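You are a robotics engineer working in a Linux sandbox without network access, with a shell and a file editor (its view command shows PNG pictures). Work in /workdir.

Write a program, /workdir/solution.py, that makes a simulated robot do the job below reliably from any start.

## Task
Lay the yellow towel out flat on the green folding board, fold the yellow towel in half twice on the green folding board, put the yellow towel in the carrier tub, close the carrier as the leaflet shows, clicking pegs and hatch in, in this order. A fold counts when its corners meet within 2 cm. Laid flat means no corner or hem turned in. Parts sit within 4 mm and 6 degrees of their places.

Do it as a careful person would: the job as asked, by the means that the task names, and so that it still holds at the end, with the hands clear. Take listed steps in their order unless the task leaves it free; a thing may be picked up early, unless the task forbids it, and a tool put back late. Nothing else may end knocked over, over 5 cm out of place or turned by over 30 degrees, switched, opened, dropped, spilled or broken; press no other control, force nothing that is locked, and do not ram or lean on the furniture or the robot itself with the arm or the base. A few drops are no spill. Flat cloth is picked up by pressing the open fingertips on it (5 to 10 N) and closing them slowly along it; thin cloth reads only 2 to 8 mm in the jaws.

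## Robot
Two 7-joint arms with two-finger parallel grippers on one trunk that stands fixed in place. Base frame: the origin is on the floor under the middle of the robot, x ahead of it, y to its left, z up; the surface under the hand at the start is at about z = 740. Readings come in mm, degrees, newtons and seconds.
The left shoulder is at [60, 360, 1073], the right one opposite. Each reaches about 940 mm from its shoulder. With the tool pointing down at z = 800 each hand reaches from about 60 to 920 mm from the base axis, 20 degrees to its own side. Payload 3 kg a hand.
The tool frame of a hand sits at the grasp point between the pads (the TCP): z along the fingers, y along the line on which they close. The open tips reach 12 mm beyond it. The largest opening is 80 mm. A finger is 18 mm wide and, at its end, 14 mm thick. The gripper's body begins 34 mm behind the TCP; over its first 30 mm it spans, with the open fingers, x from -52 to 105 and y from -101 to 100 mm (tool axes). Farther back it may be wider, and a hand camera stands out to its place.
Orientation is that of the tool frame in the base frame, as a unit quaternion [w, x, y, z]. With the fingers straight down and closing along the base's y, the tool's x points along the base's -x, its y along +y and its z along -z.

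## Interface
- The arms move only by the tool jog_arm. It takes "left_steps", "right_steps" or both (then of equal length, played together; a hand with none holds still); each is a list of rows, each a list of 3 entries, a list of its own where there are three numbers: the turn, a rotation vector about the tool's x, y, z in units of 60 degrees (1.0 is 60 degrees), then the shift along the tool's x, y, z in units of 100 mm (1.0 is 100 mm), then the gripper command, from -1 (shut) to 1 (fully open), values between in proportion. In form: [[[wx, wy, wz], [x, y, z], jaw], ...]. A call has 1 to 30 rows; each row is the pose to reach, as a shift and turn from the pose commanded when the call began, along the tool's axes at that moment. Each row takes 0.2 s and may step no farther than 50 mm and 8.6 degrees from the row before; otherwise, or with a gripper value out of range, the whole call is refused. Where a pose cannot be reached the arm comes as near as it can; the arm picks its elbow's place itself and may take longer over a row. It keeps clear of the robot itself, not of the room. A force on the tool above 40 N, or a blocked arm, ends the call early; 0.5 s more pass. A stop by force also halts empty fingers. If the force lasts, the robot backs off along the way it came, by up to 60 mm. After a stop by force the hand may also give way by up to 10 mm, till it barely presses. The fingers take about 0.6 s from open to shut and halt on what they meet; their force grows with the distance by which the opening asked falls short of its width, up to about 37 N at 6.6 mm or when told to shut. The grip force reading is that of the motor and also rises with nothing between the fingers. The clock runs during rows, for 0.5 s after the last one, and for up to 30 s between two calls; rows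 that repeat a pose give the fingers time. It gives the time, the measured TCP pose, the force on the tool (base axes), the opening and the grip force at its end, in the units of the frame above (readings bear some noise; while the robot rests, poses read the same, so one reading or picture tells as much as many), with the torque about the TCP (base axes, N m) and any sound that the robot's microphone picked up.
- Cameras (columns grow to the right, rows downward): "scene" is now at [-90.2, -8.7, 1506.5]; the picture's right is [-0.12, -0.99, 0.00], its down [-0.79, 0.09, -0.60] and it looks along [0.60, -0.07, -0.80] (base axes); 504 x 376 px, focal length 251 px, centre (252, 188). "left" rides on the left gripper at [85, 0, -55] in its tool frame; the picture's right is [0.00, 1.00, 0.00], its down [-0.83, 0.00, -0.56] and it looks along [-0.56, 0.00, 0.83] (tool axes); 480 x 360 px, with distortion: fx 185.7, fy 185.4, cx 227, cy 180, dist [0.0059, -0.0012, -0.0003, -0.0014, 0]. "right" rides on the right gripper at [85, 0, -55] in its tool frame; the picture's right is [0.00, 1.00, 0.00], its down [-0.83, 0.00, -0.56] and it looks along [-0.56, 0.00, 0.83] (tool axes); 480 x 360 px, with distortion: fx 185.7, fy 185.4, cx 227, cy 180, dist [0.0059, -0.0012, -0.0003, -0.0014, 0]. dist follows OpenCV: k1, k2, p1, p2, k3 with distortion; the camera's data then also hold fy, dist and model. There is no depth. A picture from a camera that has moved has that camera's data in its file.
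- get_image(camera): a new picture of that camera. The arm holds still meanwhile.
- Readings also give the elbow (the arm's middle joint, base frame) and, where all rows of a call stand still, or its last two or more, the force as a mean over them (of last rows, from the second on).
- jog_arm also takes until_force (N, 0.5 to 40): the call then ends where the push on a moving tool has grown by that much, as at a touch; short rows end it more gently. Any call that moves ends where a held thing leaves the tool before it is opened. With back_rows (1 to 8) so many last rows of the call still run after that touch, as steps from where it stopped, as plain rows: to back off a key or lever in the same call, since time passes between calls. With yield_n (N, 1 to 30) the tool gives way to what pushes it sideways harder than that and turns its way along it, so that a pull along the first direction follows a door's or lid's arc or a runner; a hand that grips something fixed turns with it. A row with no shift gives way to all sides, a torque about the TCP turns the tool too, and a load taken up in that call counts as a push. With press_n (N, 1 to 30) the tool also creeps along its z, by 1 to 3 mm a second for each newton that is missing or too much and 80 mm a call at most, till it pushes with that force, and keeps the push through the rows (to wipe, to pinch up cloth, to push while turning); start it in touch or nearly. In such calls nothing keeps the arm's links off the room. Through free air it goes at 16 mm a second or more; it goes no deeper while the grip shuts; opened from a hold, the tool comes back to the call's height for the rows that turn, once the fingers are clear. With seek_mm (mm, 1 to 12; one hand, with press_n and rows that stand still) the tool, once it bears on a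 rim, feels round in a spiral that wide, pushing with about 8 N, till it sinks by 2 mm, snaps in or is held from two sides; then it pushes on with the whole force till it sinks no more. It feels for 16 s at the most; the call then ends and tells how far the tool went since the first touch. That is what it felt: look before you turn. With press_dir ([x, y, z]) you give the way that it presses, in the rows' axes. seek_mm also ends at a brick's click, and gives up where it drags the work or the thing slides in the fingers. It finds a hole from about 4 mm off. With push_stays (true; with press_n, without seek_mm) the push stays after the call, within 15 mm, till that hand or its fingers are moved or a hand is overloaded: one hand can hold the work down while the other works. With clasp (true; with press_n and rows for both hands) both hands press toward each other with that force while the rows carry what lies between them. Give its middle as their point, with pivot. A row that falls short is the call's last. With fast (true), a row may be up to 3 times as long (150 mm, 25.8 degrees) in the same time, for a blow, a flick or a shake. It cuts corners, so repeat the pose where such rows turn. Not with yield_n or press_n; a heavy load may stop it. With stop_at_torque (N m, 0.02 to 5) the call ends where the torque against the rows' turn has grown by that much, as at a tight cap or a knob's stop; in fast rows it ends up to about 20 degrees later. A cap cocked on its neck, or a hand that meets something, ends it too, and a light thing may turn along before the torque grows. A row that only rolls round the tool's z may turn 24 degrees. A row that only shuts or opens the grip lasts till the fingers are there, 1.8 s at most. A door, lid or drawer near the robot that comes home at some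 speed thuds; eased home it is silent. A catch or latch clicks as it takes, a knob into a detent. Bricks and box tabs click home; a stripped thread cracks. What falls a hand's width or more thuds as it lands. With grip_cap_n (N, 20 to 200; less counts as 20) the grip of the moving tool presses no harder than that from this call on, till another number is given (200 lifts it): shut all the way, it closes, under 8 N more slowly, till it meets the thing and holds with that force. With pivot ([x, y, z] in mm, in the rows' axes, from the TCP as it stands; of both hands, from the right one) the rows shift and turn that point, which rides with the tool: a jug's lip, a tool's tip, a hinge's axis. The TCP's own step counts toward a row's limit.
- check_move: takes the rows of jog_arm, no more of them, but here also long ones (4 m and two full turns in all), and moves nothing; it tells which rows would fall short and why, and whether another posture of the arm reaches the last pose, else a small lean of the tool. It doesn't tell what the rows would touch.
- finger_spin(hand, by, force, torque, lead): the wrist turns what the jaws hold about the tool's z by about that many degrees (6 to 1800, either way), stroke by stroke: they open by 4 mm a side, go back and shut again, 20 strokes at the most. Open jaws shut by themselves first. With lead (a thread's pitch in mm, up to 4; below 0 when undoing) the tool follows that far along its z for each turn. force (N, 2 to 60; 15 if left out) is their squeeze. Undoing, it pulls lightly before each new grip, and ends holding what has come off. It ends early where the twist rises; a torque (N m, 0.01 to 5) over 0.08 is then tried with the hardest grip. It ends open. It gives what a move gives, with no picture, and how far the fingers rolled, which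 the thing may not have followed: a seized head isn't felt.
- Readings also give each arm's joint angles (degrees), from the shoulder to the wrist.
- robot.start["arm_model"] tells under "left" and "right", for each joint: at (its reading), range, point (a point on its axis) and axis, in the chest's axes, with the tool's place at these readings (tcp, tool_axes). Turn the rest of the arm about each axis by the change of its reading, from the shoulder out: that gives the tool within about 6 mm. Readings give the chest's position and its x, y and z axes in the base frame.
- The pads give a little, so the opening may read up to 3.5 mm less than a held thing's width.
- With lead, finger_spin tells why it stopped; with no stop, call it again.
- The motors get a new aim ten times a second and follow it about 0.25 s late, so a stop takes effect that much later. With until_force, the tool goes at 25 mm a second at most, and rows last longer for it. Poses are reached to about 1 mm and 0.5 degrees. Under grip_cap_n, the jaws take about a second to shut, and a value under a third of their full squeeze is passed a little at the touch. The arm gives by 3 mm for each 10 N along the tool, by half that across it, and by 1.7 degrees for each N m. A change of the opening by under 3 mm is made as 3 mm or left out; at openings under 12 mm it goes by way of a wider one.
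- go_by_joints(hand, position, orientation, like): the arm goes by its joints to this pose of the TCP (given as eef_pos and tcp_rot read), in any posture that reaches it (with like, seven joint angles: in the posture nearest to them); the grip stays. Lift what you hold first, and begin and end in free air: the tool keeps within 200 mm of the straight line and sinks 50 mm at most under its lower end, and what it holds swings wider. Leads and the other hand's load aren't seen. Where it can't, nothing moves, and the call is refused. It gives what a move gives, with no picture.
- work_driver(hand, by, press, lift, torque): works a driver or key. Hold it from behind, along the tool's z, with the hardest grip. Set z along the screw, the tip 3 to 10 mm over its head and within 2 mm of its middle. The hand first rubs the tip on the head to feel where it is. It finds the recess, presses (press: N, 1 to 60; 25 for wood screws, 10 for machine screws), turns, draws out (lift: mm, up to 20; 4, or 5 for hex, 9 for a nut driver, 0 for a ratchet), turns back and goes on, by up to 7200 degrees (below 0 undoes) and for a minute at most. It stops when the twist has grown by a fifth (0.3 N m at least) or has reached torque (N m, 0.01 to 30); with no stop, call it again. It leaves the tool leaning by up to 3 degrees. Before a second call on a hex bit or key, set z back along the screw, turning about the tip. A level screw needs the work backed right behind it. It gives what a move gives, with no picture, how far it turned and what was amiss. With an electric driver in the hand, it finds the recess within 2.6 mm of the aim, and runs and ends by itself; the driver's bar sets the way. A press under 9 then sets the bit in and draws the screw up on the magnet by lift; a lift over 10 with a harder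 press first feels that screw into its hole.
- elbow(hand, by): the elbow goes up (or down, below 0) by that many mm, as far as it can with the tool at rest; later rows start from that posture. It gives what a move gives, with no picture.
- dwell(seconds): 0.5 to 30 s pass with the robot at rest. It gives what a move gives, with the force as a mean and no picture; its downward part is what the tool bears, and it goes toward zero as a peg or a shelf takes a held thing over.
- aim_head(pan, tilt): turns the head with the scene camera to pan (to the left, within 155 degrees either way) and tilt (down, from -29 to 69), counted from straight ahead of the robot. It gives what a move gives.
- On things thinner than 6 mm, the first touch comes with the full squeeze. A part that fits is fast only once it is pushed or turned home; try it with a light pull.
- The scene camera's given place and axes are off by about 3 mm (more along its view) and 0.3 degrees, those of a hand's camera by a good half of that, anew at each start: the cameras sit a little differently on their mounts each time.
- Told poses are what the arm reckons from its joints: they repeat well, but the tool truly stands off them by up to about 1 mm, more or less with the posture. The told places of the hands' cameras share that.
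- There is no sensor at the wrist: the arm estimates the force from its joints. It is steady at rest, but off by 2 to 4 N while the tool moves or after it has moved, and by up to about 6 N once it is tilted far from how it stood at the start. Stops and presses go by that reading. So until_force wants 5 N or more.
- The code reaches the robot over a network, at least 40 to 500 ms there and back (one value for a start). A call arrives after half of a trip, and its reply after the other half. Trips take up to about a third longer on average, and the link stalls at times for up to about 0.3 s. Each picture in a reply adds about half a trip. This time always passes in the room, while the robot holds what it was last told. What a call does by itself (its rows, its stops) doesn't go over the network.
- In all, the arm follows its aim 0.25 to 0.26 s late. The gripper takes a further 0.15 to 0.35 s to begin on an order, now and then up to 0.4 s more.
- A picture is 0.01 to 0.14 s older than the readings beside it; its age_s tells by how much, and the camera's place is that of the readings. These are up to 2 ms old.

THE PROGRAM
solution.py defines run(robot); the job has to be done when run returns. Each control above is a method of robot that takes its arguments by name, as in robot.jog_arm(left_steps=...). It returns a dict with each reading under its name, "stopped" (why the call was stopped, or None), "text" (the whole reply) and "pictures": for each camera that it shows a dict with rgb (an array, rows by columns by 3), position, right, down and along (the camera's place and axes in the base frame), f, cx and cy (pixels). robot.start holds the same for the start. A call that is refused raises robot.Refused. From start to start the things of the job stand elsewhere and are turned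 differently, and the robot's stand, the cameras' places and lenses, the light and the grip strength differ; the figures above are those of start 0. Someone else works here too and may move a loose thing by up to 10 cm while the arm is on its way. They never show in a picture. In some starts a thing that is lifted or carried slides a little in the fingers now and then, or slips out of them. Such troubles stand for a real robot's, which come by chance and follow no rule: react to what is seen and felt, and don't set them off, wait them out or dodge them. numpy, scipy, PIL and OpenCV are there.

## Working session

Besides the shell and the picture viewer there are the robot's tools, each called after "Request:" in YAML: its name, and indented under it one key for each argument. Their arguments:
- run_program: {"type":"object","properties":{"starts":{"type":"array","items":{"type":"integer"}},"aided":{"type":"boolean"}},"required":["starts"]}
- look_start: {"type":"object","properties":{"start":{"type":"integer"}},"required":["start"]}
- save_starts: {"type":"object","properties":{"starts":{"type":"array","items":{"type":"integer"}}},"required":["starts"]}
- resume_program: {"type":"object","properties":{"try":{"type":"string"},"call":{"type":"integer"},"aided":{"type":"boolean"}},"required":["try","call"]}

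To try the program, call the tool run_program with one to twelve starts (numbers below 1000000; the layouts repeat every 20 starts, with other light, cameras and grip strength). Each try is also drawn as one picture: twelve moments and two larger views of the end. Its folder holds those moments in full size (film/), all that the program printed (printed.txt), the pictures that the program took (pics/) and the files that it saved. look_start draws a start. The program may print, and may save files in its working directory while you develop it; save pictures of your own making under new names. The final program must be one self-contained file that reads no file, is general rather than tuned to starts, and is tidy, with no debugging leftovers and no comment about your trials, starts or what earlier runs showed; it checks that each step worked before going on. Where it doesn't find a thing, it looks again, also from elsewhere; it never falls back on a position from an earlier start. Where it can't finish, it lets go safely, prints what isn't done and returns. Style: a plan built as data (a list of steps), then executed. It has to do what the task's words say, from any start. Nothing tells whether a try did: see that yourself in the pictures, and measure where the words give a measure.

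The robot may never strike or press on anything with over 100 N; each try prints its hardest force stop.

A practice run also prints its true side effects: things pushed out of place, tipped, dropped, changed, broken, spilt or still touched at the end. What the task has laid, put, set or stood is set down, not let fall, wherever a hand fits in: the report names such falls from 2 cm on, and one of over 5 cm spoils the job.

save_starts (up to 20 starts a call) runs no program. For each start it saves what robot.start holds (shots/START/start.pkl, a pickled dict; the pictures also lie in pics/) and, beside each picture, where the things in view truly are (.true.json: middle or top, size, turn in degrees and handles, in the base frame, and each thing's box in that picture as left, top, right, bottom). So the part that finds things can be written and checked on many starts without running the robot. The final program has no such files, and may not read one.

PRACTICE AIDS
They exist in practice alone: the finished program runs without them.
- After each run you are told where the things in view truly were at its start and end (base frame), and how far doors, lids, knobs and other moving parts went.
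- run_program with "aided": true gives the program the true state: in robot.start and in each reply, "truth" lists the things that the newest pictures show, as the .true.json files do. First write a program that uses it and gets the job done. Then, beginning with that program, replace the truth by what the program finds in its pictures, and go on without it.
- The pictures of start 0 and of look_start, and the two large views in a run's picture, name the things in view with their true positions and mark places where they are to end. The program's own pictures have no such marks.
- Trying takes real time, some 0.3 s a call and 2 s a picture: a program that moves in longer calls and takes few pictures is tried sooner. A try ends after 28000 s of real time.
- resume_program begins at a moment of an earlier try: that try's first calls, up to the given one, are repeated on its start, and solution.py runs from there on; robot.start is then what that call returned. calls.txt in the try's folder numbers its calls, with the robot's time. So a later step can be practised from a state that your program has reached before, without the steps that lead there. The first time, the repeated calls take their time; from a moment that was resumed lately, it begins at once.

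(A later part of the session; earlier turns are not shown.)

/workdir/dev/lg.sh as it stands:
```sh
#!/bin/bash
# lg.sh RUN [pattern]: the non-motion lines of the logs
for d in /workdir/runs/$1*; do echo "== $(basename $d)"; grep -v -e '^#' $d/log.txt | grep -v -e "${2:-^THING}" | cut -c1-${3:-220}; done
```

Request:
run_program:
  starts: [0,2,3,8,15,19]
  aided: true

```text
start 0: the program ran to its end; ended at 282 s after 118 calls; force stops 0; side effects: none; picture: runs/033_start0/film.png
truly, at the start (base frame, mm): yellow towel middle [444.0, 5.0, 764.0], its own corners [[580.0, -128.0, 759.0], [565.0, 176.0, 759.0], [404.0, 37.0, 764.0], [322.0, -129.0, 759.0]], 77% lying open; green folding board top [422.0, -27.0, 756.0], turned 90.0 degrees; carrier tub top [448.0, 328.0, 744.0], turned -90.0 degrees; carrier cover middle [465.0, -421.0, 795.0], turned 179.0 degrees; drinking bottle middle [643.0, 28.0, 757.0], turned 43.0 degrees; cover peg middle [653.0, 325.0, 750.0], turned 34.0 degrees; cover peg middle [649.0, 112.0, 750.0], turned 96.0 degrees; feeding hatch middle [657.0, -285.0, 776.0], turned 102.0 degrees; peg block middle [635.0, 213.0, 751.0], turned -90.0 degrees; carrier tub middle [448.0, 328.0, 771.0], turned -90.0 degrees; bottle block middle [650.0, -253.0, 757.0], turned -78.0 degrees; leaflet middle [813.0, 35.0, 873.0], turned -90.0 degrees; green folding board middle [422.0, -27.0, 748.0], turned -90.0 degrees
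truly, at the end (base frame, mm): yellow towel middle [448.0, 319.0, 767.0], its own corners [[513.0, 389.0, 795.0], [512.0, 390.0, 747.0], [523.0, 397.0, 771.0], [527.0, 384.0, 787.0]], 22% lying open; green folding board top [422.0, -27.0, 756.0], turned 91.0 degrees; carrier tub top [448.0, 328.0, 744.0], turned -90.0 degrees; carrier cover middle [380.0, -437.0, 795.0], turned 175.0 degrees; drinking bottle middle [643.0, 28.0, 757.0], turned 43.0 degrees; cover peg middle [653.0, 325.0, 750.0], turned 34.0 degrees; cover peg middle [649.0, 112.0, 750.0], turned 96.0 degrees; feeding hatch middle [657.0, -285.0, 776.0], turned 102.0 degrees; carrier tub middle [448.0, 328.0, 771.0], turned -90.0 degrees; peg block middle [635.0, 213.0, 751.0], turned -90.0 degrees; green folding board middle [422.0, -27.0, 748.0], turned -89.0 degrees; leaflet middle [813.0, 35.0, 873.0], turned -90.0 degrees

start 2: the program ran to its end; ended at 381 s after 167 calls; force stops 0; side effects: none; picture: runs/033_start2/film.png
truly, at the start (base frame, mm): yellow towel middle [579.0, 70.0, 764.0], its own corners [[714.0, -64.0, 759.0], [702.0, 240.0, 759.0], [539.0, 103.0, 764.0], [456.0, -63.0, 759.0]], 78% lying open; green folding board top [588.0, 98.0, 756.0], turned 90.0 degrees; carrier tub top [598.0, 428.0, 744.0], turned -90.0 degrees; carrier cover middle [598.0, -237.0, 795.0], turned -90.0 degrees; drinking bottle middle [780.0, 149.0, 757.0], turned 172.0 degrees; cover peg middle [837.0, 356.0, 750.0], turned -93.0 degrees; cover peg middle [813.0, 236.0, 750.0], turned -111.0 degrees; feeding hatch middle [791.0, -150.0, 776.0], turned 93.0 degrees; carrier tub middle [598.0, 428.0, 771.0], turned -90.0 degrees; green folding board middle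 [588.0, 98.0, 748.0], turned -90.0 degrees; bottle block middle [790.0, -117.0, 757.0], turned -87.0 degrees; peg block middle [785.0, 313.0, 751.0], turned -90.0 degrees
truly, at the end (base frame, mm): yellow towel middle [600.0, 415.0, 762.0], its own corners [[657.0, 485.0, 773.0], [674.0, 474.0, 752.0], [673.0, 496.0, 756.0], [678.0, 490.0, 764.0]], 23% lying open; green folding board top [588.0, 98.0, 756.0], turned 90.0 degrees; carrier tub top [598.0, 428.0, 744.0], turned -90.0 degrees; carrier cover middle [569.0, -281.0, 795.0], turned -90.0 degrees; drinking bottle middle [780.0, 149.0, 757.0], turned 172.0 degrees; cover peg middle [837.0, 356.0, 750.0], turned -93.0 degrees; feeding hatch middle [791.0, -150.0, 776.0], turned 93.0 degrees; carrier tub middle [598.0, 428.0, 771.0], turned -90.0 degrees; peg block middle [785.0, 313.0, 751.0], turned -90.0 degrees; green folding board middle [588.0, 98.0, 748.0], turned -90.0 degrees

start 3: the program ran to its end; ended at 330 s after 125 calls; force stops 0; side effects: none; picture: runs/033_start3/film.png
truly, at the start (base frame, mm): yellow towel middle [494.0, -95.0, 764.0], its own corners [[630.0, -228.0, 758.0], [615.0, 76.0, 759.0], [454.0, -63.0, 764.0], [372.0, -229.0, 759.0]], 77% lying open; green folding board top [470.0, -97.0, 756.0], turned 89.0 degrees; carrier tub top [498.0, 228.0, 744.0], turned -90.0 degrees; carrier cover middle [474.0, -508.0, 795.0], turned -167.0 degrees; drinking bottle middle [687.0, -255.0, 790.0], turned -97.0 degrees; cover peg middle [694.0, 270.0, 750.0], turned 6.0 degrees; cover peg middle [772.0, 200.0, 750.0], turned 0.0 degrees; feeding hatch middle [679.0, -325.0, 776.0], turned 83.0 degrees; bottle block middle [683.0, -293.0, 757.0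], turned -97.0 degrees; green folding board middle [470.0, -97.0, 748.0], turned -91.0 degrees; carrier tub middle [498.0, 228.0, 771.0], turned -90.0 degrees; peg block middle [685.0, 113.0, 751.0], turned -90.0 degrees; leaflet middle [847.0, -102.0, 873.0], turned -87.0 degrees
truly, at the end (base frame, mm): yellow towel middle [493.0, 215.0, 765.0], its own corners [[569.0, 282.0, 770.0], [537.0, 285.0, 747.0], [577.0, 284.0, 756.0], [576.0, 275.0, 762.0]], 22% lying open; green folding board top [470.0, -97.0, 756.0], turned 89.0 degrees; carrier tub top [498.0, 228.0, 744.0], turned -90.0 degrees; carrier cover middle [474.0, -508.0, 795.0], turned -167.0 degrees; drinking bottle middle [687.0, -255.0, 790.0], turned -97.0 degrees; cover peg middle [694.0, 270.0, 750.0], turned 6.0 degrees; cover peg middle [772.0, 200.0, 750.0], turned 0.0 degrees; feeding hatch middle [679.0, -325.0, 776.0], turned 83.0 degrees; carrier tub middle [498.0, 228.0, 771.0], turned -90.0 degrees; peg block middle [685.0, 113.0, 751.0], turned -90.0 degrees; green folding board middle [470.0, -97.0, 748.0], turned -91.0 degrees; leaflet middle [847.0, -102.0, 873.0], turned -87.0 degrees

start 8: the program ran to its end; ended at 299 s after 130 calls; force stops 0; side effects: none; picture: runs/033_start8/film.png
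truly, at the start (base frame, mm): yellow towel middle [435.0, 110.0, 764.0], its own corners [[575.0, -18.0, 759.0], [550.0, 286.0, 759.0], [394.0, 141.0, 764.0], [317.0, -28.0, 759.0]], 77% lying open; green folding board top [438.0, 98.0, 756.0], turned 90.0 degrees; carrier tub top [448.0, 428.0, 744.0], turned -90.0 degrees; carrier cover middle [437.0, -243.0, 795.0], turned -91.0 degrees; drinking bottle middle [635.0, -87.0, 790.0], turned -90.0 degrees; cover peg middle [702.0, 370.0, 750.0], turned -170.0 degrees; cover peg middle [649.0, 187.0, 750.0], turned -170.0 degrees; feeding hatch middle [635.0, -158.0, 776.0], turned 90.0 degrees; carrier tub middle [448.0, 428.0, 771.0], turned -90.0 degrees; green folding board middle [438.0, 98.0, 748.0], turned -90.0 degrees; peg block middle [635.0, 313.0, 751.0], turned -90.0 degrees; bottle block middle [635.0, -125.0, 757.0], turned -90.0 degrees; leaflet middle [802.0, 29.0, 873.0], turned -95.0 degrees
truly, at the end (base frame, mm): yellow towel middle [450.0, 419.0, 764.0], its own corners [[519.0, 486.0, 783.0], [530.0, 474.0, 753.0], [534.0, 492.0, 765.0], [538.0, 481.0, 773.0]], 22% lying open; green folding board top [438.0, 98.0, 756.0], turned 90.0 degrees; carrier tub top [448.0, 428.0, 744.0], turned -90.0 degrees; carrier cover middle [437.0, -289.0, 795.0], turned -91.0 degrees; drinking bottle middle [635.0, -87.0, 790.0], turned -90.0 degrees; cover peg middle [702.0, 370.0, 750.0], turned -170.0 degrees; cover peg middle [649.0, 187.0, 750.0], turned -170.0 degrees; feeding hatch middle [635.0, -158.0, 776.0], turned 90.0 degrees; carrier tub middle [448.0, 428.0, 771.0], turned -90.0 degrees; peg block middle [635.0, 313.0, 751.0], turned -90.0 degrees; green folding board middle [438.0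, 98.0, 748.0], turned -90.0 degrees

start 15: the program ran to its end; ended at 265 s after 118 calls; force stops 0; side effects: none; picture: runs/033_start15/film.png
truly, at the start (base frame, mm): yellow towel middle [435.0, -76.0, 764.0], its own corners [[565.0, -215.0, 759.0], [562.0, 90.0, 759.0], [396.0, -42.0, 764.0], [307.0, -206.0, 759.0]], 76% lying open; green folding board top [438.0, -102.0, 756.0], turned 90.0 degrees; carrier tub top [448.0, 228.0, 744.0], turned -90.0 degrees; carrier cover middle [430.0, -466.0, 795.0], turned -90.0 degrees; drinking bottle middle [630.0, -101.0, 757.0], turned 175.0 degrees; cover peg middle [641.0, 229.0, 750.0], turned -73.0 degrees; cover peg middle [636.0, -13.0, 750.0], turned -28.0 degrees; feeding hatch middle [635.0, -350.0, 776.0], turned 90.0 degrees; peg block middle [635.0, 113.0, 751.0], turned -90.0 degrees; bottle block middle [635.0, -317.0, 757.0], turned -90.0 degrees; carrier tub middle [448.0, 228.0, 771.0], turned -90.0 degrees; green folding board middle [438.0, -102.0, 748.0], turned -90.0 degrees; leaflet middle [799.0, -202.0, 873.0], turned -85.0 degrees
truly, at the end (base frame, mm): yellow towel middle [446.0, 221.0, 765.0], its own corners [[508.0, 292.0, 784.0], [516.0, 284.0, 754.0], [516.0, 302.0, 761.0], [523.0, 295.0, 777.0]], 22% lying open; green folding board top [438.0, -102.0, 756.0], turned 90.0 degrees; carrier tub top [448.0, 228.0, 744.0], turned -90.0 degrees; carrier cover middle [430.0, -466.0, 795.0], turned -90.0 degrees; drinking bottle middle [630.0, -101.0, 757.0], turned 175.0 degrees; cover peg middle [641.0, 229.0, 750.0], turned -73.0 degrees; cover peg middle [636.0, -13.0, 750.0], turned -28.0 degrees; feeding hatch middle [635.0, -350.0, 776.0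], turned 90.0 degrees; carrier tub middle [448.0, 228.0, 771.0], turned -90.0 degrees; peg block middle [635.0, 113.0, 751.0], turned -90.0 degrees; green folding board middle [438.0, -102.0, 748.0], turned -90.0 degrees

start 19: the program ran to its end; ended at 297 s after 128 calls; force stops 0; side effects: none; picture: runs/033_start19/film.png
truly, at the start (base frame, mm): yellow towel middle [544.0, -45.0, 764.0], its own corners [[680.0, -178.0, 759.0], [665.0, 126.0, 759.0], [504.0, -13.0, 764.0], [422.0, -179.0, 759.0]], 77% lying open; green folding board top [529.0, -61.0, 756.0], turned 90.0 degrees; carrier tub top [548.0, 278.0, 744.0], turned -90.0 degrees; carrier cover middle [536.0, -394.0, 795.0], turned -92.0 degrees; drinking bottle middle [792.0, -394.0, 757.0], turned -50.0 degrees; cover peg middle [743.0, 63.0, 750.0], turned 177.0 degrees; cover peg middle [721.0, -102.0, 750.0], turned -34.0 degrees; feeding hatch middle [735.0, -300.0, 776.0], turned 90.0 degrees; peg block middle [735.0, 163.0, 751.0], turned -90.0 degrees; carrier tub middle [548.0, 278.0, 771.0], turned -90.0 degrees; green folding board middle [529.0, -61.0, 748.0], turned -90.0 degrees; bottle block middle [735.0, -267.0, 757.0], turned -90.0 degrees; leaflet middle [906.0, -53.0, 873.0], turned -96.0 degrees
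truly, at the end (base frame, mm): yellow towel middle [545.0, 271.0, 765.0], its own corners [[619.0, 339.0, 787.0], [612.0, 334.0, 747.0], [624.0, 343.0, 756.0], [628.0, 338.0, 773.0]], 22% lying open; green folding board top [529.0, -61.0, 756.0], turned 90.0 degrees; carrier tub top [548.0, 278.0, 744.0], turned -90.0 degrees; carrier cover middle [537.0, -440.0, 795.0], turned -92.0 degrees; drinking bottle middle [792.0, -394.0, 757.0], turned -50.0 degrees; cover peg middle [743.0, 63.0, 750.0], turned 177.0 degrees; feeding hatch middle [735.0, -300.0, 776.0], turned 90.0 degrees; carrier tub middle [548.0, 278.0, 771.0], turned -90.0 degrees; peg block middle [735.0, 163.0, 751.0], turned -90.0 degrees; green folding board middle [529.0, -61.0, 748.0], turned -90.0 degrees; leaflet middle [906.0, -53.0, 873.0], turned -96.0 degrees
```

```bash
cd /workdir/dev; ./lg.sh 033 '^SHAPE\|^   TRUE1\|^FLAP\|^PULL\|^CORNER\|^PLAN\|held thing left\|^CORR' 130
```

```text
== 033_start0
== FOLD1 55
   TRUE2 B [[416,169],[418,-188]] T-B [[-8,8],[-3,11]]
LAYERS [409.2,169.7] -12.5 9.4 [411.2,-175.3] -11.7 9.4
ROOM 19.3
== FOLD2 78
   TRUE2 B [[412,139],[433,-208]] T-B [[-11,0],[-15,15]]
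AIM 20.4 [402.5,140.6] -11.0 [406.5,131.2]
   TRUE4 BL [412,138,759] TL [-12,0,6] TR [0,1,12] BR [-1,-10,18] GAP 14.9
TOP [414.9,128.3,778.] 2.6 12.3
== STOW 99
STOW [-45.,60.8,0.] 189.9 [367.4,262.1,953.9] [507.2,375.2,777.] left [0.,0.,-100.]
   TRUE4 BL [409,132,763] TL [-7,2,8] TR [-2,-4,25] BR [0,-11,35] GAP 14.8
   TRUE4 BL [488,24,1021] TL [-6,2,8] TR [-1,-4,25] BR [3,-12,37] GAP 16.6
   TRUE4 BL [521,394,762] TL [1,4,11] TR [-2,-4,27] BR [-14,-8,37] GAP 19.2
   TRUE4 BL [512,390,747] TL [11,7,24] TR [15,-6,40] BR [1,-1,48] GAP 16.2
== 033_start15
== FOLD1 57
   TRUE2 B [[441,95],[422,-261]] T-B [[-12,5],[-4,10]]
LAYERS [429.6,96.2] -13.8 9.2 [414.1,-243.9] -14.6 9.3
ROOM 20.1
== FOLD2 78
   TRUE2 B [[435,41],[436,-295]] T-B [[-15,-1],[-7,-1]]
AIM 43.5 [421.8,41.6] -11.0 [425.3,32.]
   TRUE4 BL [435,40,759] TL [-15,-1,6] TR [-5,3,14] BR [-3,-11,18] GAP 15.6
TOP [433.6,30.6,778.] 0.1 13.5
== STOW 99
STOW [-37.4,66.6,0.] 184.9 [367.3,171.8,948.9] [509.7,273.2,777.] right [0.,0.,-100.]
   TRUE4 BL [434,33,760] TL [-12,2,17] TR [-2,5,32] BR [0,-5,38] GAP 13.9
   TRUE4 BL [497,-80,1014] TL [-11,2,16] TR [-2,4,32] BR [3,-8,41] GAP 17.2
   TRUE4 BL [522,287,766] TL [4,9,15] TR [7,-6,29] BR [-8,-3,36] GAP 17.0
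   TRUE4 BL [516,284,754] TL [0,18,7] TR [7,11,23] BR [-8,8,30] GAP 18.0
== 033_start19
== FOLD1 46
   TRUE2 B [[463,135],[463,-222]] T-B [[-6,6],[-3,9]]
LAYERS [455.8,132.4] -13.5 9.6 [458.4,-211.2] -13.5 8.9
ROOM -6.6
ROOM 32.0
== FOLD2 86
   TRUE2 B [[459,101],[477,-243]] T-B [[-9,1],[-13,12]]
AIM 24.7 [450.6,103.5] -11.2 [454.7,94.6]
   TRUE4 BL [459,101,759] TL [-9,1,6] TR [-2,2,12] BR [-1,-7,18] GAP 11.3
TOP [459.6,95.4,778.] 1.4 8.8
== STOW 108
STOW [-40.7,64.,0.] 187.3 [465.1,218.2,951.3] [608.2,322.9,777.] left [0.,0.,-100.]
   TRUE4 BL [455,96,759] TL [4,7,2] TR [8,1,29] BR [0,-9,37] GAP 16.5
   TRUE4 BL [529,-15,1005] TL [1,8,11] TR [5,1,38] BR [-2,-10,46] GAP 18.2
   TRUE4 BL [620,333,750] TL [10,2,19] TR [5,-5,43] BR [-7,0,52] GAP 17.1
   TRUE4 BL [612,334,747] TL [12,9,9] TR [16,4,26] BR [7,5,40] GAP 16.5
== 033_start2
== FOLD1 71
   TRUE2 B [[520,290],[526,-67]] T-B [[-6,-2],[-8,8]]
LAYERS [508.6,291.3] -13.9 8.5 [516.8,-56.5] -12.8 6.0
   TRUE2 B [[520,291],[526,-66]] T-B [[-6,2],[-8,9]]
LAYERS [509.8,294.5] -13.4 8.9 [517.1,-54.4] -11.8 7.9
ROOM -5.9
ROOM 30.7
== FOLD2 128
   TRUE2 B [[514,247],[541,-91]] T-B [[-9,-7],[-17,11]]
AIM 31.9 [503.,245.2] -11.3 [507.2,237.4]
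   TRUE4 BL [514,246,759] TL [-11,-5,14] TR [-4,-1,16] BR [1,-12,19] GAP 13.9
TOP [516.7,235.1,778.] 1.6 11.9
== STOW 148
STOW [-43.8,61.8,0.] 187.3 [515.7,367.7,951.3] [657.5,474.1,777.] left [0.,0.,-100.]
   TRUE4 BL [515,237,760] TL [-10,-2,10] TR [-2,3,28] BR [4,-5,42] GAP 14.3
   TRUE4 BL [590,128,1014] TL [-10,-2,11] TR [-2,3,28] BR [14,-12,42] GAP 26.0
   TRUE4 BL [672,483,764] TL [-2,14,11] TR [-1,4,28] BR [-20,-2,39] GAP 24.1
   TRUE4 BL [674,474,752] TL [-1,22,4] TR [4,16,12] BR [-17,11,21] GAP 22.0
== 033_start3
== FOLD1 61
   TRUE2 B [[446,93],[442,-262]] T-B [[-6,4],[-4,11]]
LAYERS [435.5,97.2] -13.7 9.5 [436.8,-250.4] -10.7 8.7
ROOM 19.2
== FOLD2 84
   TRUE2 B [[442,53],[456,-292]] T-B [[-8,-5],[-15,16]]
AIM 32.1 [429.2,50.] -12.5 [433.2,41.3]
   TRUE4 BL [442,51,759] TL [-11,0,13] TR [-7,-7,15] BR [-7,-15,20] GAP 16.6
TOP [436.3,36.1,778.] 0.8 14.9
== STOW 105
STOW [-40.9,64.,0.] 190.9 [412.7,166.,954.9] [559.2,272.1,777.] left [0.,0.,-100.]
   TRUE4 BL [434,42,763] TL [-3,4,18] TR [9,-1,27] BR [3,-9,31] GAP 14.3
   TRUE4 BL [505,-72,1023] TL [-3,4,17] TR [9,0,27] BR [4,-8,31] GAP 13.9
   TRUE4 BL [542,281,747] TL [32,14,34] TR [30,0,45] BR [24,5,50] GAP 34.9
   TRUE4 BL [537,285,747] TL [40,-1,9] TR [39,-10,15] BR [32,-3,23] GAP 40.3
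== 033_start8
== FOLD1 49
   TRUE2 B [[428,290],[438,-66]] T-B [[-6,4],[-1,8]]
LAYERS [423.7,289.] -12.8 9.3 [434.,-55.3] -14.0 8.6
ROOM -2.4
ROOM 39.1
== FOLD2 89
   TRUE2 B [[425,243],[453,-103]] T-B [[-9,0],[-13,17]]
AIM 35.7 [417.9,244.5] -11.7 [422.2,236.1]
   TRUE4 BL [425,240,759] TL [-9,0,5] TR [0,3,12] BR [-4,-9,18] GAP 12.6
TOP [425.3,233.1,778.] 1.9 10.0
== STOW 111
CHOOSE left 0 1.7
STOW [-43.1,62.7,0.] 186.8 [367.4,367.4,950.8] [509.4,472.9,777.] left [0.,0.,-100.]
   TRUE4 BL [427,234,762] TL [-13,-7,17] TR [-3,0,29] BR [-2,-4,40] GAP 14.8
   TRUE4 BL [501,126,1016] TL [-14,-5,16] TR [-3,0,29] BR [4,-9,39] GAP 18.4
   TRUE4 BL [523,487,767] TL [-1,12,16] TR [-1,0,28] BR [-11,-2,36] GAP 17.2
   TRUE4 BL [530,474,753] TL [4,18,12] TR [8,7,20] BR [-11,12,30] GAP 19.6
```

```bash
cd /workdir/dev; ls; cat build.sh; wc -l p*.py d*.py
```

```text
base0.py
build.sh
d1.py
d2.py
d3.py
d4.py
d5.py
devtail.py
ds.py
e1.py
e2.py
e3.py
e4.py
e5.py
e6.py
e7.py
e8.py
e9.py
k.py
last.sh
lg.sh
m1.py
m2.py
m3.py
mont.py
old_p6.txt
old_stow.txt
p0_head.py
p1_geometry.py
p2_camera.py
p3_arm.py
p4_robot.py
p5_find.py
p6_towel.py
p7_parts.py
st.sh
sv.py
t1.py
t10.py
t11.py
t12.py
t13.py
t14.py
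t15.py
t16.py
t17.py
t18.py
t19.py
t2.py
t20.py
t21.py
t22.py
t23.py
t24.py
t25.py
t26.py
t27.py
t28.py
t3.py
t4.py
t5.py
t6.py
t7.py
t8.py
t9.py
tl.sh
v1.py
vt.py
cd /workdir/dev; cat p0_head.py p1_geometry.py p2_camera.py p3_arm.py p4_robot.py p5_find.py $(ls p[6-9]*.py 2>/dev/null) > k.py
[ -n "$1" ] && cat k.py devtail.py $1 > ../solution.py
printf '\ndef log(*a): print(*[np.round(x,1) if isinstance(x,(float,np.ndarray)) else x for x in a])\n' >> k.py
   70 p0_head.py
   85 p1_geometry.py
  216 p2_camera.py
  129 p3_arm.py
  197 p4_robot.py
  246 p5_find.py
  406 p6_towel.py
  259 p7_parts.py
   26 d1.py
   19 d2.py
   17 d3.py
   24 d4.py
   13 d5.py
   56 devtail.py
   17 ds.py
 1780 total
```

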